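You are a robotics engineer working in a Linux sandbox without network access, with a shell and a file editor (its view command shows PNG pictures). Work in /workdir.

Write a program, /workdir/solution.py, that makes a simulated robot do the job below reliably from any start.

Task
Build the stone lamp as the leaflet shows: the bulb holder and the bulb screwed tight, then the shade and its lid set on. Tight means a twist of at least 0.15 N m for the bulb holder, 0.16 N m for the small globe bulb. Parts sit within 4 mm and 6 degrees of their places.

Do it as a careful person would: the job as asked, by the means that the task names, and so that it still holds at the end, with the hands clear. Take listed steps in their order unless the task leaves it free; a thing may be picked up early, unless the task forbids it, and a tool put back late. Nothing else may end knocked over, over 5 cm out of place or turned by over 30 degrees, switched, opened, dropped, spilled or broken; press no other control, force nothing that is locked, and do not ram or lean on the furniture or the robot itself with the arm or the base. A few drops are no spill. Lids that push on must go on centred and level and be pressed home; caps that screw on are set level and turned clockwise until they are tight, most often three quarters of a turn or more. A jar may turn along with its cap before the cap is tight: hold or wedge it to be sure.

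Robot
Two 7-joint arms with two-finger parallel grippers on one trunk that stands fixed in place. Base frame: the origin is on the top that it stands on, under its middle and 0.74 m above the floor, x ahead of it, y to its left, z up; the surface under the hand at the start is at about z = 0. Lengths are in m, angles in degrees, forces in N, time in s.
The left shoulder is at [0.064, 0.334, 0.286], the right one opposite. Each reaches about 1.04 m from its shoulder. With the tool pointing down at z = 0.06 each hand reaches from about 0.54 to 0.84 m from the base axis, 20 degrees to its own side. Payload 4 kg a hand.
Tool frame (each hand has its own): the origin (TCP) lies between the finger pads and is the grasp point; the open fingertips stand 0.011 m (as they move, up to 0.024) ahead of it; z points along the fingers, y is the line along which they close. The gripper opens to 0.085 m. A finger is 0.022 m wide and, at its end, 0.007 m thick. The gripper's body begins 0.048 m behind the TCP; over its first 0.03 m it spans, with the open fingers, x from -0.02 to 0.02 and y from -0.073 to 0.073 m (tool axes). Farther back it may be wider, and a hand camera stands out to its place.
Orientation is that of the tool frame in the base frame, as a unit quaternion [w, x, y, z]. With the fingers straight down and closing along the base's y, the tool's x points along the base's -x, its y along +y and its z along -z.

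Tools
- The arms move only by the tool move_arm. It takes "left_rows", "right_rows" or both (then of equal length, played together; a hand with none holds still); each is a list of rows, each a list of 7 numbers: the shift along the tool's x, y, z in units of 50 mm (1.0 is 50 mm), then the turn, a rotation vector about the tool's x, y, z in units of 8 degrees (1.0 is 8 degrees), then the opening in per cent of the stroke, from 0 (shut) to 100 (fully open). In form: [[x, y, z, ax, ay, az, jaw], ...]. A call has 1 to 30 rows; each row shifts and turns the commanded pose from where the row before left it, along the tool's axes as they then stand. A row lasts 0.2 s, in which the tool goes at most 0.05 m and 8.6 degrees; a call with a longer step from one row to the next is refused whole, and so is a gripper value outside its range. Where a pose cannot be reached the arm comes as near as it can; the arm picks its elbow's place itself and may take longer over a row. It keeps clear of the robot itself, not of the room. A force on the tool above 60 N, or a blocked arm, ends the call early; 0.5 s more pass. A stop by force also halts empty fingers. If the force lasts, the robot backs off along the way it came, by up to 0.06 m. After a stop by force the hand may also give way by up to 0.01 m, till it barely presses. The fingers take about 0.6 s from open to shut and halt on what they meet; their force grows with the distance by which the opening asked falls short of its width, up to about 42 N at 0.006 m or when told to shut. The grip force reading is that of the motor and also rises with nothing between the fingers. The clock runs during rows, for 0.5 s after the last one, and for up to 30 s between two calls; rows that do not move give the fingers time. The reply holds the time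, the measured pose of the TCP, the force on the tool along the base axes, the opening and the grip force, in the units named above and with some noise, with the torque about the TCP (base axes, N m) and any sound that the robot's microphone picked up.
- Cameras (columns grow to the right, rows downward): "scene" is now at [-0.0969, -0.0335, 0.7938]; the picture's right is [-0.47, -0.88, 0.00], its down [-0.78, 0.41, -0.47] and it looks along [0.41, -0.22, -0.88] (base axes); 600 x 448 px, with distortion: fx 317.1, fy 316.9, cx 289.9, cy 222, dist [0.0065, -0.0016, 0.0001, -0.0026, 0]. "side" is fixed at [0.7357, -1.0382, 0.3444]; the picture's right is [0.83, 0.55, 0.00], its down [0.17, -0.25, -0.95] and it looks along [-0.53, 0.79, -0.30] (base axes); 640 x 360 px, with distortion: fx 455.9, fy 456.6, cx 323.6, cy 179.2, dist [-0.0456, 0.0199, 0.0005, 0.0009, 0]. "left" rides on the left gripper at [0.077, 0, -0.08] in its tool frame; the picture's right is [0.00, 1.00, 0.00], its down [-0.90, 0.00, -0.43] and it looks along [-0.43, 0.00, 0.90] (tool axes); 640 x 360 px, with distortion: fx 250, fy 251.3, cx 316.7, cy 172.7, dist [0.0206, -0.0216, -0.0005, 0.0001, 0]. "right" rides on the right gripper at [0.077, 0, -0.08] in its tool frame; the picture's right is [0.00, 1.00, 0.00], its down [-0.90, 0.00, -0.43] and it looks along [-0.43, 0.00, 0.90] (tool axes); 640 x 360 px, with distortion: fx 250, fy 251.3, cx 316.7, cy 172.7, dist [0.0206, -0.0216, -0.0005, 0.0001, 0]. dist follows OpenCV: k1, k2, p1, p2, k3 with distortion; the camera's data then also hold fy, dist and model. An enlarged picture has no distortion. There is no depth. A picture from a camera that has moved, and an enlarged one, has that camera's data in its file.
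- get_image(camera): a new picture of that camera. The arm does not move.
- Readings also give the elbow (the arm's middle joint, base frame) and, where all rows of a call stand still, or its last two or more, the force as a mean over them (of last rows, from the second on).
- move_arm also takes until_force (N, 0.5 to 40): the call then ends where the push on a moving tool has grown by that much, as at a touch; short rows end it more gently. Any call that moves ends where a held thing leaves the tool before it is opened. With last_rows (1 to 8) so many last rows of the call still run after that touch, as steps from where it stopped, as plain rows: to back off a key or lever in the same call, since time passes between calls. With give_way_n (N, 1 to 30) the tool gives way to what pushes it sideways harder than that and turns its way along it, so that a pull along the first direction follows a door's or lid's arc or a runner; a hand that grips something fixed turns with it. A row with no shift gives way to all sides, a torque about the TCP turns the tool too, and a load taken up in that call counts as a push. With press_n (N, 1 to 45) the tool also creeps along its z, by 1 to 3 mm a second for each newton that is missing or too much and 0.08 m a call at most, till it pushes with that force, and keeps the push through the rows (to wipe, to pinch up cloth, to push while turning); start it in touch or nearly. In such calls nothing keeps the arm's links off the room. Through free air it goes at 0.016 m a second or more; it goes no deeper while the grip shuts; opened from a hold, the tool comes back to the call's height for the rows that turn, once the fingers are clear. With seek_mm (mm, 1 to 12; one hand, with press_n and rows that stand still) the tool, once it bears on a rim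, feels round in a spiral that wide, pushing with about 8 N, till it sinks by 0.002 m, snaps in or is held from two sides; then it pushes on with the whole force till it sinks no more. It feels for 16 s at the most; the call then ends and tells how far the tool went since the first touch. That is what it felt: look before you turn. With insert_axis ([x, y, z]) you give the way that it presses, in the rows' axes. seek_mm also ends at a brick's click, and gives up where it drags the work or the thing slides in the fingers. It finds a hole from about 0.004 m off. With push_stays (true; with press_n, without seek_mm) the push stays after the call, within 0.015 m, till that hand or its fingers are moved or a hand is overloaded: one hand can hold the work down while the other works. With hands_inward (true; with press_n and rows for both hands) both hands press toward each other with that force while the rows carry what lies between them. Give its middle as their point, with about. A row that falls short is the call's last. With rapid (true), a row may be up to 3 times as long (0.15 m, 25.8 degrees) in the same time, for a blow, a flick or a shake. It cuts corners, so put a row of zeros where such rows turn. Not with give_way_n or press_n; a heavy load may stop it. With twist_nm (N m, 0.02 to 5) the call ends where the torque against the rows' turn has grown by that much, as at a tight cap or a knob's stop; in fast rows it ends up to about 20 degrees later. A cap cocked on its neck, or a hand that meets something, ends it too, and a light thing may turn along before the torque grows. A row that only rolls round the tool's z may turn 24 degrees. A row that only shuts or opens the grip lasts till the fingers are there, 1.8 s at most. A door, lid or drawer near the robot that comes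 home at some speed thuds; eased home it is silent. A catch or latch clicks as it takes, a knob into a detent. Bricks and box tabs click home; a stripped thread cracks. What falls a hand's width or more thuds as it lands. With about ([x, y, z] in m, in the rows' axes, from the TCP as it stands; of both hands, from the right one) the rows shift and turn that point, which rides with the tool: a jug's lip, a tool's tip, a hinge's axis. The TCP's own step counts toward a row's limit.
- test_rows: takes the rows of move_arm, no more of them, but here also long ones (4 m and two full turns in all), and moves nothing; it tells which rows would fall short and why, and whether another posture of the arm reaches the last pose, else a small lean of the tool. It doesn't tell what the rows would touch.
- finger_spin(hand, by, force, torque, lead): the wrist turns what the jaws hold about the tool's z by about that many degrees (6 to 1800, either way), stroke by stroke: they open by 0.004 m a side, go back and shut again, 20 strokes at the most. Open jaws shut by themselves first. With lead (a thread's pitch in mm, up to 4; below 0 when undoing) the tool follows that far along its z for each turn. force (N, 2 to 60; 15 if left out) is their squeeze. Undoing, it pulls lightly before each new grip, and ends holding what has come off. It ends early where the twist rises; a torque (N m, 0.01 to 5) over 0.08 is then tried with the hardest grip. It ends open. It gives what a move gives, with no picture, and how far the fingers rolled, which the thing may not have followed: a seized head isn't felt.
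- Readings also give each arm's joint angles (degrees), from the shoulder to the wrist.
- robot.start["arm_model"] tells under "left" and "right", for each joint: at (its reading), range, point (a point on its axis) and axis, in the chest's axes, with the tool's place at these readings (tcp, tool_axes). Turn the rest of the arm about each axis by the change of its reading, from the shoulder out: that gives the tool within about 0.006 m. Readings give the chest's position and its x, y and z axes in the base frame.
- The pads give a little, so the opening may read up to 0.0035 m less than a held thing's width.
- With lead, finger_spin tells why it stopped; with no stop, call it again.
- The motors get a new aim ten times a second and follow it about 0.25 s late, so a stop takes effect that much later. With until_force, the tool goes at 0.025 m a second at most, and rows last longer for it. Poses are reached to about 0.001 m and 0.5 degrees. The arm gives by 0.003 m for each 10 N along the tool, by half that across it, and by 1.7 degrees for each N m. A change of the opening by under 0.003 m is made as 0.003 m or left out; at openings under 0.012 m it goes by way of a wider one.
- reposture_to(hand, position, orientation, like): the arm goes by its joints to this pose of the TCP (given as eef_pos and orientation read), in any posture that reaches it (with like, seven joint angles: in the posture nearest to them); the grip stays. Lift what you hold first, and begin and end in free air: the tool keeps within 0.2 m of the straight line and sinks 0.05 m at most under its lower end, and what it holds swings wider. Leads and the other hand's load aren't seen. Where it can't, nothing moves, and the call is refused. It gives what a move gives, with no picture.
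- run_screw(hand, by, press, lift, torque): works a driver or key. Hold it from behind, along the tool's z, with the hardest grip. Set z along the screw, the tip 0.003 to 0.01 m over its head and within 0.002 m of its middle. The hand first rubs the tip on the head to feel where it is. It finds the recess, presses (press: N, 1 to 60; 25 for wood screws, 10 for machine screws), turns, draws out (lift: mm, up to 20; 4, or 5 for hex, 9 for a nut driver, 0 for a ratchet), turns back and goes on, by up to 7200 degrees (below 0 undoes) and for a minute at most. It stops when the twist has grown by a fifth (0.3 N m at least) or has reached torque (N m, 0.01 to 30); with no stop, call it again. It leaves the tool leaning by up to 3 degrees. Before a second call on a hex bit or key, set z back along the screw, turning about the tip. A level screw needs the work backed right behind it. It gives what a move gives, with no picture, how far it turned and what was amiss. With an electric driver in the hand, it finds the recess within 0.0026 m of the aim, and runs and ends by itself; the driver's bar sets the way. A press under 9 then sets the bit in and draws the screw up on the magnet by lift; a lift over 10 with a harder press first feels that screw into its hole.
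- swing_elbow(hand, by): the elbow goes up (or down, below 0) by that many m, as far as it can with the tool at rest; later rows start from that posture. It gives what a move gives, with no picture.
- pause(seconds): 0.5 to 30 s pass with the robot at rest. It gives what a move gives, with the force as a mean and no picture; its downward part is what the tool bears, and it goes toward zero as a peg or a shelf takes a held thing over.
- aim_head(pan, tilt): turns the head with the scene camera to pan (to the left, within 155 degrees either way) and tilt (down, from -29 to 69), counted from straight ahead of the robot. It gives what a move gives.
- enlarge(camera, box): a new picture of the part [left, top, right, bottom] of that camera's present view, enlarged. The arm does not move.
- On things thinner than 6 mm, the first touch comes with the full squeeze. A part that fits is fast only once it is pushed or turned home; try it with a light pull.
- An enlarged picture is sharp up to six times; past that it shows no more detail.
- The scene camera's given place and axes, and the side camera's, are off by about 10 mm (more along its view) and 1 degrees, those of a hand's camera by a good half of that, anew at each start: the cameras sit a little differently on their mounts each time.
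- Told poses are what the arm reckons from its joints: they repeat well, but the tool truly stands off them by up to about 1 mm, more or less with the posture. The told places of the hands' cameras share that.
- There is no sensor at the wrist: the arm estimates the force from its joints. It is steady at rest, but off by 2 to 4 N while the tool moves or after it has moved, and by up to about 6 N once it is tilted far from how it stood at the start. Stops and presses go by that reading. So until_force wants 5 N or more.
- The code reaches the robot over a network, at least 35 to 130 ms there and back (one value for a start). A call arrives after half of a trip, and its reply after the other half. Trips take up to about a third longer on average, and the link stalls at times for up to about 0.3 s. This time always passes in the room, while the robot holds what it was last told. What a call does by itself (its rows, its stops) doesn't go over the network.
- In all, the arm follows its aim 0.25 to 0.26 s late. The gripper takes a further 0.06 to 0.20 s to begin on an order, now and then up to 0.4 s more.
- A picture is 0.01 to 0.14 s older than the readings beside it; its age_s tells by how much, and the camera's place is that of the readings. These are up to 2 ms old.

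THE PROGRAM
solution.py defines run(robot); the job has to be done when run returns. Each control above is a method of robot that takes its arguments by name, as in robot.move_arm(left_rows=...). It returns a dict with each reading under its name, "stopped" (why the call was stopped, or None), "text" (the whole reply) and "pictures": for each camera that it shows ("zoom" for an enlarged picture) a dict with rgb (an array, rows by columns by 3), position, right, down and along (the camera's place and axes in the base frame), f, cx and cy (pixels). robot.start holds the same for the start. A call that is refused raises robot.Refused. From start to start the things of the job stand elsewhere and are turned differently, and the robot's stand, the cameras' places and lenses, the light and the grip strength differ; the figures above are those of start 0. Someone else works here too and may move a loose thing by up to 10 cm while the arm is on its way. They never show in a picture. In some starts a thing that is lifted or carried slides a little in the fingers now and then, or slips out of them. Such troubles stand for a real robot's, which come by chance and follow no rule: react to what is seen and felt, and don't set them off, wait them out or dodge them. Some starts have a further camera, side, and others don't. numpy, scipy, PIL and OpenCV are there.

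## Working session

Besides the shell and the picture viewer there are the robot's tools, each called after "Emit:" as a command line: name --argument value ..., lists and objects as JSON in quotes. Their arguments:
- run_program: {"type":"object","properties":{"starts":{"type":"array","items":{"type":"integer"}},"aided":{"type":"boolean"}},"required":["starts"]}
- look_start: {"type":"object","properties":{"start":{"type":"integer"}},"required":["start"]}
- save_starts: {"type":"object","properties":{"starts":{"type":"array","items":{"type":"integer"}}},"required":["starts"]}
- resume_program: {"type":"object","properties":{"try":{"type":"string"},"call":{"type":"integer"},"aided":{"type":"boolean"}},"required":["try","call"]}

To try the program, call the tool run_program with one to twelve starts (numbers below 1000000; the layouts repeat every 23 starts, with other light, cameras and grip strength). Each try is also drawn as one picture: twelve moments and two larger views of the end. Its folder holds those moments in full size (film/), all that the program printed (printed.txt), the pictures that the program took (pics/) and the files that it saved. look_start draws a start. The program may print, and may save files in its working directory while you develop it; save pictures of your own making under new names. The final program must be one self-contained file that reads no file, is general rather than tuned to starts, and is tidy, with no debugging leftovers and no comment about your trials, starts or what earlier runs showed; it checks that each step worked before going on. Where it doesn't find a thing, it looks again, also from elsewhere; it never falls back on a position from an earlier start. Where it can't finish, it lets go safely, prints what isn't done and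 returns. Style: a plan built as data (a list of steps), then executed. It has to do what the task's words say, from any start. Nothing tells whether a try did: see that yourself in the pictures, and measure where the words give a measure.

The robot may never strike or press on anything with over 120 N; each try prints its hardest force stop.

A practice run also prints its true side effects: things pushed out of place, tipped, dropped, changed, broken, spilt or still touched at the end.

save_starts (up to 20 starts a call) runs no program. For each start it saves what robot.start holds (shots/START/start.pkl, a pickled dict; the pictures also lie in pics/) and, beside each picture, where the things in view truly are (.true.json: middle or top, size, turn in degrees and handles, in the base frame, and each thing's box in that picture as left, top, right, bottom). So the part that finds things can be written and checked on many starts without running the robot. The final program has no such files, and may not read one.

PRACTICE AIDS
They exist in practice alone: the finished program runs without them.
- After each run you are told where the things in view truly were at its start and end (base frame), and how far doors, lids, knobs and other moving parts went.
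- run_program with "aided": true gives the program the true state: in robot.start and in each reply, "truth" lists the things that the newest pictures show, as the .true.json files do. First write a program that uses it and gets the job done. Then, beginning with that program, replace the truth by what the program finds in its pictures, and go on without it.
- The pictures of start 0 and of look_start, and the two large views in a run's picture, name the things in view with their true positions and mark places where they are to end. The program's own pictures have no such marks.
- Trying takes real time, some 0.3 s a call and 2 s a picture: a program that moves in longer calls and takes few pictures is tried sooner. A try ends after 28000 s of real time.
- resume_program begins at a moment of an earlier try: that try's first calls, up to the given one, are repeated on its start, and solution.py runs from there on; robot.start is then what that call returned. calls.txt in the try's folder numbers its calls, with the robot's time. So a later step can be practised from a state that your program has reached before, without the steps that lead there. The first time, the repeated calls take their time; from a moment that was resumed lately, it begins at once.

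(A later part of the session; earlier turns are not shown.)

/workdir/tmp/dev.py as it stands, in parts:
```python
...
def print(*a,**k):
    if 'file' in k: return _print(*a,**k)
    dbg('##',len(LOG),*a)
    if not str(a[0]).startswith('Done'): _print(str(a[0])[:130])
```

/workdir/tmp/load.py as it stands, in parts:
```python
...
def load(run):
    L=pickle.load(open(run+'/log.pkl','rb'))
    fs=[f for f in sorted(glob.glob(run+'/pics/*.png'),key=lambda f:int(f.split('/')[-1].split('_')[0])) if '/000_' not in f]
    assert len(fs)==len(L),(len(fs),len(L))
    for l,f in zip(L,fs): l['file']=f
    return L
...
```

```bash
cd /workdir && cat src/k_*.py; cat tmp/dev.py; cat tmp/build.sh; cat tmp/res.py; cat tmp/sh.py
```

```text
# ----------------------------------------------------------------------------- the job

STACK = ("green stone", "spacer", "red stone", "spacer", "blue stone", "spacer", "yellow stone", "spacer",
         "purple stone", "spacer", "white stone")
STACK_SEATS = 0.0295 + np.cumsum([0] + [0.009 if kind == "spacer" else 0.013 for kind in STACK[:-1]])
PLAN = [Put(kind, ROD.height, float(seat), ring=True) for kind, seat in zip(STACK, STACK_SEATS)] + [
    Put("holder", entry=ROD.height, seat=0.156),
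    Screw("holder", pitch=0.001, seat=0.1523),
    Put("bulb", entry=0.1885, seat=0.179),
    Screw("bulb", pitch=0.0023, seat=0.172),
    Put("shade", entry=0.163, seat=0.155),
    Put("lid", entry=0.233, seat=0.226),
]
ATTEMPTS = 7
TOUCH = 7.0
SPIN_TWIST, FINAL_TWIST = 0.25, 0.35


class Builder:
    def __init__(self, robot):
        self.robot, self.room, readings = robot, Room(), dict(robot.start)
        self.room.to_build = [step.kind for step in PLAN if isinstance(step, Put)]
        self.arms = [Arm(robot, readings, self.room, name) for name in ("left", "right")]
        self.arms[0].other, self.arms[1].other = self.arms[::-1]
        self.busy = self.arms[0]

    def use(self, arm):
        """Clears the way for this arm."""
        arm.other.park()
        self.busy = arm
        return arm

    # getting to know the table

    def spread(self, x, y, apart, height):
        """Puts both hands side by side, high over the table."""
        goals = {arm: Pose(np.array([x, y + arm.side * apart, height]), downward(0)) for arm in self.arms}
        for arm in sorted(self.arms, key=lambda arm: -arm.other.pose.gap(goals[arm])[0]):
            arm.travel(goals[arm])

    def find_workplace(self):
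        room = self.room
        for arm in self.arms:
            arm.follow(arm.pose.raised(max(0, 0.4 - arm.pose.p[2])))
        for place in ((0.42, 0, 0.25, 0.45), (0.36, 0, 0.2, 0.5), (0.48, 0, 0.3, 0.42)):
            self.spread(*place)
            views = [arm.view() for arm in self.arms]
            try:
                room.board = find_board(views)
                for arm, view in zip(self.arms, views):
                    arm.grey = view.grey = board_grey(view, room.board)
                room.lamp = find_lamp(views, room.board)
            except Trouble as trouble:
                print(f"Looking again: {trouble}.")
                continue
            align_board(room, views, (0.012, 0.008, 0.005))
            room.leaflet = find_leaflet(views, room.board)
            return
        raise Trouble("the board with the lamp base is not to be found")

    def survey(self):
        room = self.room
        self.find_workplace()
        for arm in self.arms:
            calibrate(self.use(arm))
        self.spread(room.board.p[0] + 0.09, room.board.p[1], 0.22, 0.38)
        align_board(room, [arm.view() for arm in self.arms], (0.008, 0.005, 0.003))
        for arm in self.arms:
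            scan(arm)

    def search(self, kind):
        """Looks over the table, from one place after another, till a part of this kind is known."""
        room = self.room
        spots = [(0, -0.25), (0, 0.25), (0, 0), (-0.15, -0.45), (-0.15, 0.45), (0.15, -0.5), (0.15, 0.5), (-0.2, 0)]
        spots.sort(key=lambda spot: np.linalg.norm(room.board.outward(np.append(spot, 0)) - self.busy.pose.p))
        for heading, spot in product((0, 120, 240), spots):
            if room.loose(kind):
                return
            target = room.board.outward(np.append(spot, 0))
            for arm in sorted(self.arms, key=lambda arm: np.linalg.norm(arm.shoulder - target)):
                poses = sorted(viewpoints(arm, target, 0.38, 10), key=lambda pose: -pose.R[:, 0] @ direction(heading, 90))
                if poses and go_to_any(self.use(arm), poses):
                    scan(arm)
                    break
        if not room.loose(kind):
            raise Lost(f"the {kind} is nowhere to be seen")

    # taking a part

    def choose(self, step, shunned):
        """The pick to go for: of like parts, the one with the most space round it is tried first."""
        room, picks = self.room, []
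        self.search(step.kind)
        for part in sorted(room.loose(step.kind), key=lambda part: -room.thing_distance(part.middle[None], room.things(but=part))[0]):
            picks += filter(None, [plan_pick(self.arms, part, step, shunned)])
            if picks and picks[-1].cost < 3:
                break
        if not picks:
            room.parts = [part for part in room.parts if part.kind != step.kind]
            raise Trouble(f"no hand can get at the {step.kind}")
        return min(picks, key=lambda pick: pick.cost)

    def aim(self, step, shunned):
        """Hovers over a part, looks at it from there, and returns a pick that starts from there."""
        room, pick = self.room, self.choose(step, shunned)
        for _ in range(6):
            arm = self.use(pick.arm)
            shunned.append(pick)
            arm.jaws = pick.opening
            arm.travel(pick.hover)
            shunned.pop()
            align_board(room, [scan(arm)], (0.005, 0.003), turning=False)
            part = examine(arm, step.kind, pick.part.middle) if pick.part in room.parts else None
            if pick.part in room.parts and part is None:
                room.parts.remove(pick.part)
                scan(arm)
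            pick = plan_pick([arm], part, step, shunned) if part and part.kind == step.kind else None
            if pick is None or pick.cost > 3:
                pick = self.choose(step, shunned)
            if pick.part is part and pick.arm is arm and arm.is_at(pick.hover, 0.04, 35):
                return pick
        raise Trouble(f"the {step.kind} is not where it was seen")

    def fetch(self, step, shunned):
        pick = self.aim(step, shunned)
        arm, width = pick.arm, 2 * pick.part.shape.band[0]
        shunned.append(pick)
        arm.jaws = pick.opening
        near = pick.tool.toward(pick.hover, 0.6)
        arm.follow(near, step=0.02)
        arm.settle(near)
        self.room.parts.remove(pick.part)
        if arm.follow(pick.tool, step=0.005, until_force=TOUCH) and not arm.is_at(pick.tool, 0.001):
            raise Trouble(f"the fingers met something on the way to the {step.kind}")
        arm.settle(pick.tool)
        arm.set_jaws(0)
        if not -0.0045 < arm.opening - width < 0.002:
            raise Trouble(f"the jaws closed to {1000 * arm.opening:.0f} mm, which is not the {step.kind}'s width")
        arm.held = Part(step.kind, pick.held)
        arm.follow(arm.pose.raised(HOVER), step=0.02)
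        shunned.pop()
        return arm

    # bringing it on

    def check_grip(self, arm):
        """Measures how the part now sits between the fingers."""
        held, tool = arm.held, arm.pose
        place = tool @ held.pose
        view = arm.close_up(held.shape.middle(place), held.shape.size / 2 + 0.006)
        trials = [fit(held.shape, start, view, reaches, square_to=[tool.R[:, 1]])
                  for start, reaches in ((place, FINE), (place, COARSE + FINE), (place.raised(-0.006), COARSE + FINE))]
        place = max(trials, key=lambda pose: merit(held.shape, pose, view))
        if merit(held.shape, place, view) < 0.12:
            raise Trouble(f"the {held.kind} does not sit in the fingers as it was taken")
        held.pose = tool.inverse() @ place

    def sight_lamp(self, arm):
        """Corrects the lamp's place from here; if it isn't there, finds it anew and returns False."""
        room = self.room
        in_hand = [(arm.held.shape, arm.pose @ arm.held.pose)] if arm.held else []
        top = np.append(room.lamp.p[:2], room.lamp_top() - 0.015)
        shape, pose = room.lamp_pieces()[-1]
        above = pose.p[2] + shape.height - 0.03 if room.built else 0.001
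        if align_lamp(room, [arm.close_up(top, 0.04)], (0.003, 0.002, 0.0012, 0.001), in_hand, above) > 0.12:
            return True
        go_to_any(arm, sorted(viewpoints(arm, room.lamp.p, 0.42, -10), key=lambda pose: arm.pose.gap(pose)[1]))
        views = [arm.view()]
        room.lamp = find_lamp(views, room.board)
        align_lamp(room, views, (0.012, 0.008, 0.005, 0.003))
        align_lamp(room, [arm.close_up(room.on_lamp(0.08).p, 0.1)], (0.006, 0.004, 0.002, 0.0012))
        return False

    def line_up(self, arm, step):
        """Brings the held part beside the lamp's top and measures both; returns roll and release height."""
        room = self.room
        for _ in range(4):
            cost, roll, release = plan_entry(arm, step, arm.held.pose, near=arm.joints()[6])
            if cost == np.inf:
                raise Trouble(f"the {arm.name} hand cannot bring the {step.kind} on as it holds it")
            arm.travel(lookout(room, step, roll, arm.held.pose))
            planned = arm.held.pose
            self.check_grip(arm)
            if self.sight_lamp(arm) and planned.gap(arm.held.pose)[0] < 0.003 and planned.gap(arm.held.pose)[1] < 5:
                return roll, release
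        raise Trouble(f"the {step.kind} and the lamp do not stay where they are seen")

    def bring_on(self, arm, step):
        room, held = self.room, arm.held
        roll, release = self.line_up(arm, step)

        def height():
            return (arm.pose @ held.pose).p[2] - room.lamp.p[2]

        def lower_to(z):
            return arm.follow(arm.pose.raised(z - height()), step=0.004, until_force=TOUCH)

        above = tool_pose(room.on_lamp(room.lamp_top() - room.lamp.p[2] + 0.006), roll, held.pose)
        arm.follow(above.raised(0.016), above, step=0.02)
        arm.settle(above)
        if step.ring:
            deepest, down, caught = release + 0.001, release + 0.005, step.entry - 0.012
        else:
            deepest, down = step.seat - 0.004, (step.entry + step.seat) / 2
            caught = down
        for _ in range(3):
            if height() < down or not lower_to(deepest) or height() < down:
                break
            arm.play([np.zeros(6)] * 10, press_n=8, seek_mm=4, insert_axis=(arm.pose.R.T @ -UP).tolist())
        if height() > caught:
            raise Trouble(f"the {step.kind} does not go on")
        if not step.ring:
            arm.follow(arm.pose.raised(0.001))
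        self.let_go(arm)

    def let_go(self, arm):
        """Opens the fingers a little and lifts them clear of the lamp or the table."""
        arm.held = None
        arm.set_jaws(max(arm.opening, 0.01) + 0.011)
        self.rise(arm)

    def rise(self, arm):
        points = arm.pose.outward(arm.balls()[:, :3])
        by_lamp = np.hypot(*(points - self.room.lamp.p)[:, :2].T).min() < 0.035
        top = self.room.lamp_top() + 0.04 if by_lamp else 0.1
        arm.follow(arm.pose.raised(max(0.02, top - points[:, 2].min())), step=0.02)

    def free_hand(self, arm):
        """After a mishap: sets down what the hand still holds, and takes it up into free air."""
        try:
            if arm.held is not None:
                self.rise(arm)
                tool = plan_rest(arm)
                if tool is not None:
                    arm.travel(tool.raised(HOVER))
                    arm.follow(tool.raised(-0.002), step=0.005, until_force=TOUCH)
        except Trouble as trouble:
            print(f"While setting it down: {trouble}.")
        self.let_go(arm)

    def is_seated(self, arm, kind, seat, within):
        """Whether a look from the side shows the part level at this height on the lamp."""
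        room, shape = self.room, SHAPES[kind]
        place = room.on_lamp(seat)
        target = shape.middle(place)
        for distances, lean in (((0.21, 0.27), -20), ((0.25, 0.3), -30)):
            poses = [pose for distance in distances for pose in viewpoints(arm, target, distance, lean)]
            go_to_any(arm, sorted(poses, key=lambda pose: abs(arm.solve(pose)[6] - arm.joints()[6] + 3 * (lean + 20)) // 20))
            view = arm.close_up(target, shape.size / 2 + 0.012)
            hidden = hidden_by([piece for piece in room.lamp_pieces() if piece[0] is not shape or kind == "spacer"])
            pose = fit(shape, place, view, COARSE[1:] + FINE, hidden=hidden)
            far = np.linalg.norm(shape.middle(pose) - target)
            if merit(shape, pose, view, hidden) > 0.12 and far < within and pose.tilt < 6:
                return True
        return False

    def put(self, step):
        room, shunned = self.room, []
        for _ in range(ATTEMPTS):
            taken = False
            try:
                arm = self.fetch(step, shunned)
                taken = True
                self.bring_on(arm, step)
            except Lost:
                raise
            except Trouble as trouble:
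                print(f"Trying again to {step}: {trouble}.")
                self.free_hand(self.busy)
                scan(self.busy)
            if taken and room.missing(step.kind) > 0 and self.is_seated(self.busy, step.kind, step.seat, 0.004):
                room.built.append((step.kind, step.seat))
                room.to_build.remove(step.kind)
                return
        raise Trouble("it did not work in several attempts")

    # screwing

    def grip_from_above(self, kind):
        """Takes the lamp's topmost part with the tool on its axis and the wrist at mid-travel."""
        room, shape = self.room, SHAPES[kind]
        height = room.built[-1][1] + shape.band[1] - 0.002 + fingertip(2 * shape.band[0])
        options = []
        for arm, heading in product(self.arms, ROLLS):
            tool = Pose(room.on_lamp(height).p, downward(heading))
            cost = strain(arm, [tool, tool.raised(HOVER)]) + 0.002 * abs(arm.solve(tool)[6]) + 0.1 * (arm is not self.busy)
            options.append((cost, arm, tool))
        cost, arm, tool = min(options, key=lambda option: option[0])
        if cost == np.inf:
            raise Trouble(f"no hand gets straight over the {kind}")
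        self.use(arm).jaws = 2 * shape.band[0] + 0.014
        for _ in range(3):
            arm.travel(Pose(room.on_lamp(height + HOVER).p, tool.R))
            if self.sight_lamp(arm):
                break
        tool = Pose(room.on_lamp(height).p, tool.R)
        arm.settle(tool.raised(0.035))
        if arm.follow(tool, step=0.005, until_force=TOUCH) and not arm.is_at(tool, 0.002):
            raise Trouble(f"the fingers met something on the way to the {kind}")
        arm.settle(tool)
        return arm

    def pinch_up(self, arm, kind):
        """Turns on in small steps with a firm grip; tells whether the twist rose as at a hard stop."""
        idle = arm.twist()
        arm.set_jaws(0)
        if abs(arm.opening - 2 * SHAPES[kind].band[0]) > 0.005:
            raise Trouble(f"the {kind} is not between the fingers")
        tight = False
        for _ in range(20):
            arm.play([[0, 0, 0, 0, 0, 0.1]])
            tight = abs(arm.twist() - idle) >= FINAL_TWIST
            if tight:
                break
        arm.set_jaws(2 * SHAPES[kind].band[0] + 0.012)
        return tight

    def screw(self, step):
        room = self.room
        for _ in range(3):
            try:
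                arm = self.grip_from_above(step.kind)
                tight = False
                for _ in range(5):
                    reply = arm.call("finger_spin", hand=arm.name, by=720, force=20, torque=SPIN_TWIST, lead=1000 * step.pitch)
                    arm.jaws = arm.opening
                    tight = bool(reply["stopped"]) and self.pinch_up(arm, step.kind)
                    if tight:
                        break
                self.rise(arm)
                if tight and self.is_seated(arm, step.kind, step.seat, 0.003):
                    room.built[-1] = step.kind, step.seat
                    return
                print(f"Trying again to {step}: it is not {'down on its seat' if tight else 'tight'}.")
            except Trouble as trouble:
                print(f"Trying again to {step}: {trouble}.")
                self.free_hand(self.busy)
        raise Trouble("it did not work in several attempts")

    def withdraw(self):
        """Leaves both hands empty and away from the lamp."""
        for arm in sorted(self.arms, key=lambda arm: arm is not self.busy):
            try:
                if arm.held is not None:
                    self.free_hand(arm)
                if self.room.lamp is not None:
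                    arm.park()
            except (Trouble, self.robot.Refused) as trouble:
                print(f"The {arm.name} hand stays where it is: {trouble}.")


def run(robot):
    builder = Builder(robot)
    actions = {Put: builder.put, Screw: builder.screw}
    remaining = list(PLAN)
    try:
        builder.survey()
        while remaining:
            actions[type(remaining[0])](remaining[0])
            print(f"Done: {remaining.pop(0)}.")
    except (Trouble, robot.Refused) as trouble:
        print(f"Stopped: {trouble}. Not done: {'; '.join(map(str, remaining))}.")
    finally:
        builder.withdraw()
import pickle, time, sys, traceback
LOG=[]; TRUTH={}; TAG=['']; DBG=open('dbg.txt','w')
def dbg(*a): print(*a,file=DBG,flush=True)
def _picture(self, box=(0,0,640,360)):
    r=self.robot.enlarge(camera=self.name, box=[float(v) for v in box]); p=r['pictures']['zoom']
    f=sys._getframe(); names=[]
    while f: names.append(f.f_code.co_name); f=f.f_back
    rm=self.room
    LOG.append(dict(tag=TAG[0],by=[n for n in names[1:9] if n not in('view','close_up','w') and n[0]!='<'][:3],cam=self.name,box=box,pic={k:v for k,v in p.items() if k!='rgb'},truth=r.get('truth'),
        st={k:v for k,v in self.readings.items() if k.startswith(('left','right','t','chest')) and k not in('text','truth')},grey=self.grey,mount=(self.mount.p,self.mount.R),shape=p['rgb'].shape,
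        room=_room(rm),held=self.held and (self.held.kind,_p(self.held.pose))))
    return p
Arm.picture=_picture
def _p(x): return None if x is None else (x.p,x.R)
def _room(r): return dict(board=_p(r.board),leaflet=_p(r.leaflet),lamp=_p(r.lamp),built=list(r.built),to_build=list(r.to_build),parts=[(p.kind,_p(p.pose),p.score) for p in r.parts])
def dump(b,name='state.pkl'):
    pickle.dump(dict(**_room(b.room),arms={a.name:dict(mount=_p(a.mount),grey=a.grey) for a in b.arms},readings={k:v for k,v in b.arms[0].readings.items() if k not in('pictures','truth')}),open(name,'wb'))
    pickle.dump(LOG,open('log.pkl','wb'))
def _wrap(owner,name,after):
    old=globals()[name] if owner is None else getattr(owner,name)
    def w(*a,**k):
        pre=after(None,a,k,None,True)
        r=old(*a,**k); after(r,a,k,pre,False); return r
    if owner is None: globals()[name]=w
    else: setattr(owner,name,w)
def mm(v): return np.round(np.asarray(v)*1e3,1).tolist()
def _lean(h): return round(float(np.degrees(np.arctan2(h.axis[0],-h.axis[2]))),1)
NC=[0]
def _call(r,a,k,pre,first):
    if first: NC[0]+=1; return
    if r.get('stopped') or r.get('heard'): dbg('   !',a[0].name,a[1],[x for x in k if 'rows' not in x],r['t'],str(r.get('stopped'))[:70],r.get('heard') or '',mm(a[0].pose.p),r.get('fingers rolled') or '')
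_wrap(Arm,'call',_call)
def _survey(r,a,k,pre,first):
    if not first: b=a[0]; dump(b,'survey.pkl'); dbg('survey',len(LOG),'missing',[k for k in SHAPES if b.room.missing(k)],' '.join(f"{p.kind[:3]}{p.score*100:.0f}" for p in b.room.parts))
_wrap(Builder,'survey',_survey)
def _end(r,a,k,pre,first):
    dump(a[0])
    if not first: _print('cpu',round(time.process_time()),'t',a[0].arms[0].readings['t'],'pics',len(LOG),'calls',NC[0],'built',len(a[0].room.built))
_wrap(Builder,'withdraw',_end)
def _aim(r,a,k,pre,first):
    if first: TAG[0]=f'{len(a[0].room.built)} {a[1].kind}'; return
    dbg(TAG[0],r.arm.name,'pic',len(LOG)-1,'at',mm(r.part.middle),'tilt',round(r.part.pose.tilt),'score',round(r.part.score,2),'lean',_lean(r.held),'slant',round(180-r.tool.tilt),'cost',round(r.cost,2),'slack',round(r.arm.slack(r.tool)))
_wrap(Builder,'aim',_aim)
def _grip(r,a,k,pre,first):
    arm=a[1]
    if first: return arm.held.pose
    h=arm.held.pose; dbg('   grip pic',len(LOG)-1,'open',mm(arm.opening),'moved',mm(h.p-pre.p),'lean',_lean(h))
_wrap(Builder,'check_grip',_grip)
def _al(r,a,k,pre,first):
    if first: return a[0].lamp.p
    if TAG[0]: dbg('   lamp pic',len(LOG)-1,'moved',mm((a[0].lamp.p-pre)[:2]),'score',round(r,2))
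_wrap(None,'align_lamp',_al)
def _lg(r,a,k,pre,first):
    arm=a[1]
    if first and arm.held is not None: dbg('   release z',mm((arm.pose@arm.held.pose).p[2]-arm.room.lamp.p[2]),'F',arm.read('contact_force').round(1))
_wrap(Builder,'let_go',_lg)
def _merit(r,a,k,pre,first):
    if not first and sys._getframe(2).f_code.co_name=='is_seated':
        L=sys._getframe(2).f_locals; dbg('   seated pic',len(LOG)-1,'merit',round(r,2),'off',mm(a[0].middle(a[1])-L['target']),'tilt',round(a[1].tilt,1))
_wrap(None,'merit',_merit)
def _tw(r,a,k,pre,first):
    if not first: DBG.write(f' {r:.2f}')
_wrap(Arm,'twist',_tw)
_print=print
def print(*a,**k):
    if 'file' in k: return _print(*a,**k)
    dbg('##',len(LOG),*a)
    if not str(a[0]).startswith('Done'): _print(str(a[0])[:130])
#!/bin/bash
cd /workdir; cat src/[a-z]_*.py "$@" > solution.py; python -m py_compile solution.py
# res.py run picindex  -> tmp/restore.py ; prints the call number of that picture
import sys,pickle,base64; sys.path.insert(0,'tmp')
from load import load
run='runs/'+sys.argv[1]; L=load(run); i=int(sys.argv[2]); l=L[i]; S=pickle.load(open(run+'/state.pkl','rb'))
d=dict(room=l['room'],arms=S['arms'],held=l['held'],cam=l['cam'])
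open('tmp/restore.py','w').write(f'''
import base64
def restore(robot):
    d=pickle.loads(base64.b64decode({base64.b64encode(pickle.dumps(d))!r})); U=lambda x:None if x is None else Pose(*x)
    st=robot.start; st['pictures']={{n:dict(f=250.,cx=316.7,cy=172.7) for n in('left','right')}}; st['pictures'].update({repr({k:{q:v[q] for q in('f','cx','cy')} for k,v in ((c,__import__('json').load(open(f'{run}/pics/000_{c}.json'))) for c in ('left','right'))})})
    b=Builder(robot); room=b.room; S=d['room']
    room.board,room.leaflet,room.lamp=U(S['board']),U(S['leaflet']),U(S['lamp']); room.built=S['built']; room.to_build=S['to_build']; room.parts=[Part(k,U(p),s) for k,p,s in S['parts']]
    for a in b.arms:
        a.mount=U(d['arms'][a.name]['mount']); a.grey=d['arms'][a.name]['grey']; a.jaws=min(STROKE,a.opening)
        if a.name==d['cam']:
            b.busy=a
            if d['held']: a.held=Part(d['held'][0],U(d['held'][1])); a.jaws=0
    return b
''')
print('call',l['file'].split('/')[-1].split('_')[0],l['tag'],l['by'])
exec(open('tmp/t1.py').read())
def roomof(l):
    S=l['room']; room=Room(); room.board,room.leaflet,room.lamp=U(S['board']),U(S['leaflet']),U(S['lamp'])
    room.built=list(S['built']); room.to_build=list(S['to_build']); room.parts=[Part(k,U(p),s) for k,p,s in S['parts']]; return room
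def lv(l): return view(l,l['grey'],U(l['mount']))
def armof(l,room):
    arms=[Arm(None,l['st'],room,n) for n in ('left','right')]; arms[0].other,arms[1].other=arms[::-1]
    a=[a for a in arms if a.name==l['cam']][0]; a.mount=U(l['mount']); a.grey=l['grey']; return a
if __name__=='__main__':
    L=load('runs/'+sys.argv[1]); ims=[]
    for i in sys.argv[3:]:
        raw=i.endswith('r'); i=int(i.strip('r')); l=L[i]; v=lv(l); nx=L[min(i+1,len(L)-1)]; room=roomof(nx); im=np.clip(v.rgb[...,::-1]*1.2,0,255).astype('u1').copy()
        T=room.things()+([(SHAPES[nx['held'][0]],toolpose(l)@U(nx['held'][1]))] if nx['held'] and l['held'] else [])
        for s,p in ([] if raw else T):
            P,A,O=s.lines(p.inward(v.camera.p),s.radius/8); P=p.outward(P); k=v.shows(P)&~hidden_by([t for t in T if t[1] is not p or t[0] is not s])(v,P)
            for q,o in zip(v.project(P)[k],O[k]): cv2.circle(im,(int(round(q[0]*16)),int(round(q[1]*16))),16,((0,255,0) if o else (255,0,255)),-1,cv2.LINE_AA,4)
        cv2.putText(im,f"{i} {l['by'][0]} {l['tag']}",(4,16),0,.6,(0,255,255),1); ims.append(cv2.resize(im,None,fx=.75,fy=.75,interpolation=cv2.INTER_AREA))
    sheet(ims,int(sys.argv[2]))
```

```bash
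cd /workdir && ls runs/024_start5/pics | head -40; cat runs/021_start4/dbg.txt | tail -40; ls runs/021_start4; cat runs/021_start4/printed.txt | tail -30
```

```text
000_left.json
000_left.png
000_right.json
000_right.png
000_scene.json
000_scene.png
000_side.json
000_side.png
007_zoom.json
007_zoom.png
008_zoom.json
008_zoom.png
012_zoom.json
012_zoom.png
013_zoom.json
013_zoom.png
015_zoom.json
015_zoom.png
016_zoom.json
016_zoom.png
018_zoom.json
018_zoom.png
019_zoom.json
019_zoom.png
021_zoom.json
021_zoom.png
022_zoom.json
022_zoom.png
## 123 Done: put the white stone on.
11 holder right pic 124 at [210.9, 89.2, 30.1] tilt 0 score 0.73 lean 0.0 slant 0 cost 0.16 slack 24
   grip pic 125 open 27.6 moved [-0.5, 0.3, -0.1] lean 1.0
   lamp pic 126 moved [-0.2, -0.2] score 0.63
   ! right move_arm ['until_force'] 584.7 stopped in row 4 (right hand): the force on the tool changed by as muc  [244.8, 285.0, 205.2] 
   release z 156.8 F [ 0.2 -2.3 -1.4]
   seated pic 127 merit 0.64 off [0.7, 0.2, -1.0] tilt 0.5
## 128 Done: put the holder on.
   lamp pic 128 moved [0.7, 0.7] score 0.39
   ! right finger_spin ['hand', 'by', 'force', 'torque', 'lead'] 743.6 the twist at the wrist rose to the torque asked for  [245.0, 285.2, 199.9] 144.0
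 0.05 0.15 0.39 0.45   seated pic 129 merit 0.61 off [0.1, -0.5, -0.8] tilt 0.4
## 130 Done: screw the holder tight.
12 bulb left pic 131 at [220.1, -65.7, 44.5] tilt 0 score 0.63 lean 0.0 slant 0 cost 0.3 slack 23
   grip pic 132 open 32.4 moved [0.3, 0.1, -1.4] lean 0.2
   lamp pic 133 moved [0.3, -0.8] score 0.33
   ! left move_arm ['until_force'] 787.3 stopped in row 5 (left hand): the force on the tool changed by as much  [245.4, 284.6, 248.8] 
   release z 181.3 F [-2.6 -1.8 -0.7]
   seated pic 134 merit 0.65 off [-1.2, -0.1, 2.2] tilt 0.9
## 135 Done: put the bulb on.
   lamp pic 135 moved [-0.8, -0.6] score 0.5
   ! left finger_spin ['hand', 'by', 'force', 'torque', 'lead'] 897.7 the twist at the wrist rose to the torque asked for  [244.3, 285.8, 241.7] 340.0
 -0.03 0.18 0.24 0.27 0.28 0.23 0.23 0.22 0.26 0.37   seated pic 136 merit 0.48 off [-0.2, 0.3, 1.4] tilt 1.6
## 137 Done: screw the bulb tight.
13 shade left pic 138 at [432.0, 36.6, 46.1] tilt 18 score 0.44 lean 0.0 slant 18 cost 0.21 slack 27
   grip pic 139 open 58.0 moved [-3.1, -0.5, 1.6] lean 1.9
   lamp pic 140 moved [-0.0, 0.7] score 0.77
   grip pic 141 open 58.0 moved [0.4, 0.2, 0.3] lean 1.7
   lamp pic 142 moved [-0.1, 0.2] score 0.81
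   ! left move_arm ['until_force'] 951.7 stopped in row 22 (left hand): the force on the tool changed by as muc  [243.3, 284.8, 242.3] 
   ! left move_arm ['press_n', 'seek_mm', 'insert_axis'] 956.8 stopped in row 10 (left hand): it sank and bears again, or is held fro  [242.8, 286.5, 236.4] 
   release z 154.4 F [-0.1 -1.2  3.2]
   seated pic 143 merit 0.46 off [-0.8, -0.1, -1.1] tilt 0.5
## 144 Done: put the shade on.
14 lid left pic 145 at [425.2, -93.5, 21.9] tilt 23 score 0.46 lean 0.0 slant 23 cost 0.39 slack 22
   grip pic 146 open 15.6 moved [-1.1, -0.9, 2.6] lean 2.1
   lamp pic 147 moved [-0.3, 0.0] score 0.5
   ! left move_arm ['until_force'] 986.0 stopped in row 5 (left hand): the force on the tool changed by as much  [244.0, 286.8, 282.4] 
   release z 229.3 F [-0.4  0.6  2. ]
   seated pic 148 merit 0.45 off [-0.2, -0.1, 2.3] tilt 0.2
## 149 Done: put the lid on.
calls.txt
dbg.txt
film
film.png
log.pkl
pics
printed.txt
solution.py
state.pkl
survey.pkl
Trying again to put the blue stone on: there is no clear way for the right hand.
Trying again to put the yellow stone on: the jaws closed to 0 mm, which is not the yellow stone's width.
cpu 71 t 998.9 pics 149 calls 394 built 15
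```

```bash
cd /workdir && python3 - <<'E'
import json
d=json.load(open('shots/4/pics/000_scene.true.json')) if __import__('os').path.exists('shots/4/pics/000_scene.true.json') else None
import glob
print(glob.glob('shots/4/*'),glob.glob('shots/4/pics/*'), glob.glob('pics/*')[:10])
print(json.dumps(d)[:5000])
E
```

```text
['shots/4/start.pkl', 'shots/4/pics'] ['shots/4/pics/000_scene.png', 'shots/4/pics/000_left.json', 'shots/4/pics/000_left.png', 'shots/4/pics/000_side.true.json', 'shots/4/pics/000_scene.json', 'shots/4/pics/000_scene.true.json', 'shots/4/pics/000_right.true.json', 'shots/4/pics/000_right.png', 'shots/4/pics/000_left.true.json', 'shots/4/pics/000_side.json', 'shots/4/pics/000_right.json', 'shots/4/pics/000_side.png'] []
{"time_s": 0.0, "things": [{"name": "green stone disc", "centre": [0.34, 0.485, 0.019], "size": [0.058, 0.058, 0.013], "yaw": -90.0, "tilt": 0, "foot_top_z": [0.012, 0.025], "box": [191, 174, 209, 190]}, {"name": "brass spacer", "centre": [0.383, 0.149, 0.017], "size": [0.022, 0.022, 0.009], "yaw": 126.0, "tilt": 0, "foot_top_z": [0.012, 0.021], "box": [301, 198, 307, 205]}, {"name": "red stone disc", "centre": [0.372, 0.316, 0.019], "size": [0.054, 0.054, 0.013], "yaw": -22.0, "tilt": 0, "foot_top_z": [0.012, 0.025], "box": [244, 181, 262, 197]}, {"name": "brass spacer", "centre": [0.239, 0.19, 0.017], "size": [0.022, 0.022, 0.009], "yaw": -103.0, "tilt": 0, "foot_top_z": [0.012, 0.021], "box": [271, 234, 279, 241]}, {"name": "blue stone disc", "centre": [0.152, 0.463, 0.019], "size": [0.05, 0.05, 0.013], "yaw": 34.0, "tilt": 0, "foot_top_z": [0.012, 0.025]}, {"name": "brass spacer", "centre": [0.338, 0.126, 0.017], "size": [0.022, 0.022, 0.009], "yaw": 95.0, "tilt": 0, "foot_top_z": [0.012, 0.021], "box": [303, 212, 310, 220]}, {"name":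 "yellow stone disc", "centre": [0.37, 0.637, 0.007], "size": [0.046, 0.046, 0.013], "yaw": -138.0, "tilt": 0, "foot_top_z": [0.0, 0.013], "box": [157, 159, 172, 171]}, {"name": "brass spacer", "centre": [0.409, 0.22, 0.017], "size": [0.022, 0.022, 0.009], "yaw": 58.0, "tilt": 0, "foot_top_z": [0.012, 0.021], "box": [282, 185, 289, 192]}, {"name": "purple stone disc", "centre": [0.386, 0.395, 0.019], "size": [0.042, 0.042, 0.013], "yaw": -87.0, "tilt": 0, "foot_top_z": [0.012, 0.025], "box": [225, 173, 238, 185]}, {"name": "brass spacer", "centre": [0.274, -0.117, 0.011], "size": [0.022, 0.022, 0.009], "yaw": 146.0, "tilt": 48, "foot_top_z": [-0.003, 0.026], "box": [379, 257, 385, 264]}, {"name": "white stone disc", "centre": [0.26, 0.448, 0.019], "size": [0.038, 0.038, 0.013], "yaw": -95.0, "tilt": 0, "foot_top_z": [0.012, 0.025], "box": [191, 200, 205, 211]}, {"name": "amber lamp shade", "centre": [0.432, 0.037, 0.046], "size": [0.058, 0.058, 0.078], "yaw": 63.0, "tilt": 17, "foot_top_z": [-0.003, 0.095], "box": [333, 178, 358, 210]}, {"name": "brass shade lid", "centre": [0.423, -0.094, 0.022], "size": [0.058, 0.058, 0.028], "yaw": 21.0, "tilt": 22, "foot_top_z": [-0.005, 0.049], "box": [375, 208, 394, 221]}, {"name": "bulb holder", "centre": [0.211, 0.089, 0.03], "size": [0.059, 0.059, 0.036], "yaw": -79.0, "tilt": 0, "foot_top_z": [0.012, 0.048], "box": [295, 247, 316, 267]}, {"name": "small globe bulb", "centre": [0.22, -0.065, 0.044], "size": [0.033, 0.033, 0.058], "yaw": -90.0, "tilt": 0, "foot_top_z": [0.015, 0.073], "box": [356, 259, 370, 274]}, {"name": "lamp leaflet", "centre": [0.527, 0.47, 0.133], "size": [0.42, 0.193, 0.265], "yaw": -90.0, "tilt": 0, "foot_top_z": [0.0, 0.265], "box": [157, 52, 296, 183]}]}
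```

View /workdir/runs/021_start4/film.png

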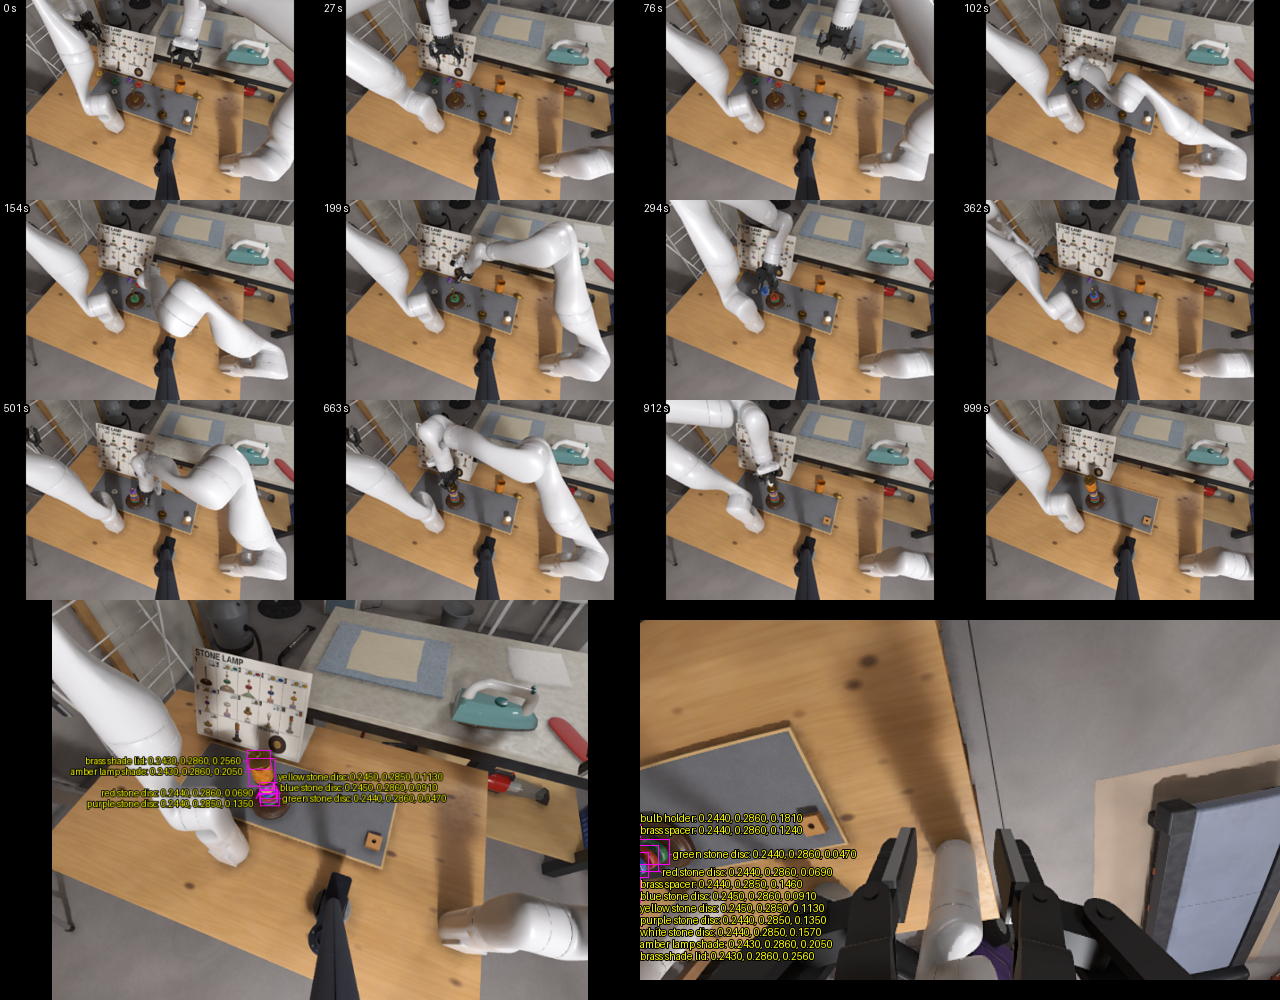

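```bash
cd /workdir && ls runs/021_start4/film start0/pics; cat tmp/x7.py; cat runs/022_start4/printed.txt runs/023_start4/printed.txt; tail -30 runs/021_start4/calls.txt
```

```text
runs/021_start4/film:
00_0s.png
01_27s.png
02_76s.png
03_102s.png
04_154s.png
05_199s.png
06_294s.png
07_362s.png
08_501s.png
09_663s.png
10_912s.png
11_999s.png

start0/pics:
000_left.json
000_left.png
000_right.json
000_right.png
000_scene.json
000_scene.png
000_side.json
000_side.png
def run(robot):
    b=Builder(robot); room=b.room
    try:
        b.find_workplace(); arm=b.use(b.arms[1])
        def on(u,v): return room.leaflet.outward(np.array([v*.5,u,v*.866]))
        for u,v in ((.035,.06),(.155,.06),(-.08,.14),(-.16,.14)):
            for d,lean in product((.15,.18,.22),(65,55,45)):
                P=[p for p in viewpoints(arm,on(u,v),d,lean) if p.R[0,0]>0 and abs(p.R[1,0])<.2 and p.axis[0]>0 and arm.clearance([p],arm.balls())>.015 and arm.route(p)]
                if P: arm.travel(P[0]); break
            _print(d,lean,arm.pose.p)
            arm.close_up(on(u,v),.05); arm.close_up(on(u,v+.012),.02)
    finally: dump(b)
before [('amber lamp s', [0.243, 0.286, 0.205], 0), ('brass shade ', [0.243, 0.286, 0.256], 0), ('bulb holder', [0.244, 0.286, 0.181], 0), ('small globe ', [0.244, 0.286, 0.213], 0)]
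[0.245  0.2858 0.293 ]
8 [0.2451 0.2857 0.2929] [-1.5 -1.4  7.3]
15 [0.2453 0.2857 0.2929] [-2.6 -0.8 15.2]
after [('amber lamp s', [0.243, 0.286, 0.205], 0), ('brass shade ', [0.243, 0.286, 0.256], 0), ('bulb holder', [0.244, 0.286, 0.181], 0), ('small globe ', [0.244, 0.286, 0.213], 0)]
0.28 70 [0.2175 0.2859 0.3707]
514 960.0 s move_arm
515 962.0 s move_arm
516 962.1 s enlarge
517 966.6 s move_arm
518 966.7 s enlarge
519 966.9 s enlarge
520 968.4 s move_arm
521 969.1 s move_arm
522 969.9 s move_arm
523 970.7 s move_arm
524 972.9 s move_arm
525 973.7 s move_arm
526 974.5 s move_arm
527 975.5 s move_arm
528 976.7 s move_arm
529 980.3 s move_arm
530 980.4 s enlarge
531 980.6 s enlarge
532 982.0 s move_arm
533 982.8 s move_arm
534 983.6 s move_arm
535 984.4 s move_arm
536 986.0 s move_arm
537 986.8 s move_arm
538 987.8 s move_arm
539 988.8 s move_arm
540 990.5 s move_arm
541 990.6 s enlarge
542 997.3 s move_arm
543 998.9 s move_arm
```

```bash
cd /workdir && python3 tmp/sh.py 021_start4 3 129r 134r 136r 143r 148r 145r && cat tmp/xlib.py | head -60; cat runs/022_start4/solution.py | tail -30
```

```text
import pickle, time
SIDE={'left':1,'right':-1}
def quat(R):
    x,y,z,w=Rotation.from_matrix(R).as_quat(); return [float(w),float(x),float(y),float(z)]
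def ik0(h,T):
    s=SIDE[h]; S=np.array([.06,.33*s,.2858]); W=T.p-.3095*T.R[:,2]-S
    d=np.linalg.norm(W); a,b=.4208,.3143
    c=(d*d-a*a-b*b)/(2*a*b)
    if abs(c)>1: return None
    j4=np.degrees(np.arccos(c)); az=np.degrees(np.arctan2(W[1],W[0]))
    j2=np.degrees(np.arccos(W[2]/d)-np.arcsin(b*np.sin(np.radians(j4))/d))
    M=(rot_z(az)@rot_y(j2+j4)).T@T.R@rot_z(180)
    e=Rotation.from_matrix(M).as_euler('ZYZ',degrees=True)
    if abs(e[0])>90: e=np.array([wrap(e[0]+180),-e[1],wrap(e[2]+180)])
    return [float(v) for v in (-s*az,j2,0,j4,s*e[0],e[1],s*e[2])]
def P(x,y,z,R): return Pose(np.array([x,y,z],float),R)
class X:
    def __init__(s,robot): s.r=robot; s.st=dict(robot.start); s.log=[]; s.jaw={'left':100,'right':100}
    def upd(s,r,say=False):
        s.st.update({k:v for k,v in r.items() if k!='pictures'})
        if r.get('stopped'): print('STOPPED',r['stopped'])
        if say: print('   ',' | '.join(l for l in r['text'].split('\n') if not l.startswith(('left','right','chest','head','t:','truth')))[:600])
        return r
    def pose(s,h):
        q=s.st[h+'_orientation']; return Pose(np.array(s.st[h+'_eef_pos']),Rotation.from_quat([*q[1:],q[0]]).as_matrix())
    def rep(s,h,tag): print(tag,h,s.st[h+'_eef_pos'],'open',s.st[h+'_opening'],'F',s.st[h+'_contact_force'],'M',s.st[h+'_torque'],'t',s.st['t'])
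    def jump(s,h,T): return s.upd(s.r.reposture_to(hand=h,position=[float(v) for v in T.p],orientation=quat(T.R),like=ik0(h,T)))
    def line(s,h,*Ts,step=.04,say=False,**kw):
        rs=[]; a=s.pose(h)
        for T in Ts:
            d,an=a.gap(T); n=int(max(1,np.ceil(d/step),np.ceil(an/8))); b=a
            for i in range(n):
                c=a.toward(T,(i+1)/n); e=b.inverse()@c; b=c
                rs.append([float(v) for v in (*(e.p/.05),*(Rotation.from_matrix(e.R).as_rotvec(degrees=True)/8),s.jaw[h])])
            a=T
        for i in range(0,len(rs),30):
            r=s.upd(s.r.move_arm(**{h+'_rows':rs[i:i+30]},**kw),say)
            if r.get('stopped'): break
        return r
    def hold(s,h,n,say=True,**kw): return s.upd(s.r.move_arm(**{h+'_rows':[[0,0,0,0,0,0,s.jaw[h]]]*n},**kw),say)
    def grip(s,h,w):
        s.jaw[h]=float(min(100,100*w/.0853)); return s.hold(h,1,False)
    def still(s): return s.upd(s.r.pause(seconds=.5))
    def shot(s,cam,box=None,tag=''):
        r=s.r.get_image(camera=cam) if box is None else s.r.enlarge(camera=cam,box=[float(v) for v in box])
        p=list(r['pictures'].values())[0]; s.truth=r.get('truth')
        s.log.append(dict(tag=tag,cam=cam,box=box,pic={k:v for k,v in p.items() if k!='rgb'},truth=r.get('truth'),st={k:v for k,v in s.st.items() if k.startswith(('left','right'))}))
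        return p
    def zoom_at(s,cam,Q,k,tag=''):
        T=s.pose(cam); c=T.outward(np.array([.077,0,-.08])); al=T.R@np.array([-.431,0,.9023]); ri=T.R[:,1]; dn=np.cross(al,ri); d=np.array(Q)-c
        u=316.7+250*(d@ri)/(d@al); v=172.7+250*(d@dn)/(d@al); w,h=320/k,180/k
        u=np.clip(u,w,640-w); v=np.clip(v,h,360-h)
        return s.shot(cam,[u-w,v-h,u+w,v+h],tag)
    def tell(s,*names):
        for t in s.truth or []:
            if any(n in t['name'] for n in names): print('      ',t['name'],t['centre'],'yaw',t['yaw'],'tilt',t['tilt'])
    def save(s): pickle.dump(s.log,open('log.pkl','wb'))
    dbg('##',len(LOG),*a)
    if not str(a[0]).startswith('Done'): _print(str(a[0])[:130])

import base64
def restore(robot):
    d=pickle.loads(base64.b64decode(b'gASV1QUAAAAAAAB9lCiMBHJvb22UfZQojAVib2FyZJSMFm51bXB5Ll9jb3JlLm11bHRpYXJyYXmUjAxfcmVjb25zdHJ1Y3SUk5SMBW51bXB5lIwHbmRhcnJheZSTlEsAhZRDAWKUh5RSlChLAUsDhZRoB4wFZHR5cGWUk5SMAmY4lImIh5RSlChLA4wBPJROTk5K/////0r/////SwB0lGKJQxjbO7HX/uLRPycF4L0CDdA/AAAAAAAAAACUdJRiaAZoCUsAhZRoC4eUUpQoSwFLA0sDhpRoE4lDSHyRfcL//+8/j+fDrwZfPz8AAAAAAAAAAI3nw68GXz+/fJF9wv//7z8AAAAAAAAAAAAAAAAAAAAAAAAAAAAAAAAAAAAAAADwP5R0lGKGlIwHbGVhZmxldJRoBmgJSwCFlGgLh5RSlChLAUsDhZRoE4lDGJAOrYUvZts/loruKQ+w3T8AAAAAAAAAAJR0lGJoBmgJSwCFlGgLh5RSlChLAUsDSwOGlGgTiUNICqbJxf//7z/nVIvRz4Q+vwAAAAAAAAAA6VSL0c+EPj8KpsnF///vPwAAAAAAAAAAAAAAAAAAAAAAAAAAAAAAAAAAAAAAAPA/lHSUYoaUjARsYW1wlGgGaAlLAIWUaAuHlFKUKEsBSwOFlGgTiUMYOmioNC5Bzz8eqthTy0fSP/p+arx0k4g/lHSUYmgGaAlLAIWUaAuHlFKUKEsBSwNLA4aUaBOJQ0gAAAAAAADwPwAAAAAAAAAAAAAAAAAAAAAAAAAAAAAAAAAAAAAAAPA/AAAAAAAAAAAAAAAAAAAAAAAAAAAAAAAAAAAAAAAA8D+UdJRihpSMBWJ1aWx0lF2UKIwLZ3JlZW4gc3RvbmWURz+eNT987ZFohpSMBnNwYWNlcpRHP6XCj1wo9cKGlIwJcmVkIHN0b25llEc/ql41P3ztkYaUaD9HP7CDEm6XjVCGlIwKYmx1ZSBzdG9uZZRHP7LQ5WBBiTeGlGg/Rz+2JN0vGp++hpSMDHllbGxvdyBzdG9uZZRHP7hysCDEm6WGlGg/Rz+7xqfvnbIshpSMDHB1cnBsZSBzdG9uZZRHP74UeuFHrhOGlGg/Rz/AtDlYEGJNhpSMC3doaXRlIHN0b25llEc/wdsi0OVgQIaUjAZob2xkZXKURz/DfpD/lyR0hpSMBGJ1bGKURz/GBBiTdLxqhpSMBXNoYWRllEc/w9cKPXCj14aUZYwIdG9fYnVpbGSUXZSMA2xpZJRhjAVwYXJ0c5RdlHWMBGFybXOUfZQojARsZWZ0lH2UKIwFbW91bnSUaAZoCUsAhZRoC4eUUpQoSwFLA4WUaBCMAmY4lImIh5RSlChLA2gUTk5OSv////9K/////0sAdJRiiUMYzDs3mZOpa79oiARrGI5xv8i4nG/7nFQ/lHSUYmgGaAlLAIWUaAuHlFKUKEsBSwNLA4aUaGWJQ0j3NttK6P/vPz34Ib/xu2w/Ogj3e3xMar8PB8ILCapsv0nScrvr/+8/RT/qW0zOZT9MP+1oAGBqP710gomttmW/Mih/w+3/7z+UdJRihpSMBGdyZXmUaAZoCUsAhZRoC4eUUpQoSwFLA4WUaBCMAmY0lImIh5RSlChL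A2gUTk5OSv////9K/////0sAdJRiiUMMCy7WQq5w1kK/gt9ClHSUYnWMBXJpZ2h0lH2UKGheaAZoCUsAhZRoC4eUUpQoSwFLA4WUaGWJQxjdOVqvQ2ZEvxDsv2I8ozk/lQv7GOrzWr+UdJRiaAZoCUsAhZRoC4eUUpQoSwFLA0sDhpRoZYlDSPuCFi1T/+8/oi/EQsZ6hj/CN0gciEV7PwJLGBgiaYa/dNZBfWf/7z/20GRWfsN0v9gj3WVef3u/RHOhl6h2dD97wsGRtv/vP5R0lGKGlGhwaAZoCUsAhZRoC4eUUpQoSwFLA4WUaHeJQwwov8tCyfDJQr07zUKUdJRidXWMBGhlbGSUTowDY2FtlIwEbGVmdJR1Lg==')); U=lambda x:None if x is None else Pose(*x)
    st=robot.start; st['pictures']={n:dict(f=250.,cx=316.7,cy=172.7) for n in('left','right')}; st['pictures'].update({'left': {'f': 250.0, 'cx': 316.7, 'cy': 172.7}, 'right': {'f': 250.0, 'cx': 316.7, 'cy': 172.7}})
    b=Builder(robot); room=b.room; S=d['room']
    room.board,room.leaflet,room.lamp=U(S['board']),U(S['leaflet']),U(S['lamp']); room.built=S['built']; room.to_build=S['to_build']; room.parts=[Part(k,U(p),s) for k,p,s in S['parts']]
    for a in b.arms:
        a.mount=U(d['arms'][a.name]['mount']); a.grey=d['arms'][a.name]['grey']; a.jaws=min(STROKE,a.opening)
        if a.name==d['cam']:
            b.busy=a
            if d['held']: a.held=Part(d['held'][0],U(d['held'][1])); a.jaws=0
    return b
def run(robot):
    b=restore(robot); room=b.room; arm=b.busy; room.built.append(('lid',.23))
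    def tell(tag):
        t=room.on_lamp(.235).p
        go_to_any(arm,sorted(viewpoints(arm,t,.2,-65),key=lambda p:arm.pose.gap(p)[1])); arm.close_up(t,.035)
        T=LOG[-1]['truth']; T=T['things'] if isinstance(T,dict) else T
        _print(tag,[(x['name'][:12],x['centre'],x['tilt']) for x in T if any(w in x['name'] for w in('lid','shade','bulb'))])
    try:
        tell('before'); arm.jaws=0
        top=Pose(room.on_lamp(.258+.024+.012).p,downward(-60)); arm.travel(top)
        arm.follow(top.raised(-.025),step=.003,until_force=7); _print(arm.pose.p)
        for f in (8,15):
            arm.play([np.zeros(6)]*10,press_n=f); _print(f,arm.pose.p,arm.read('contact_force'))
        arm.follow(top.raised(.02)); tell('after')
    finally: dump(b)
```

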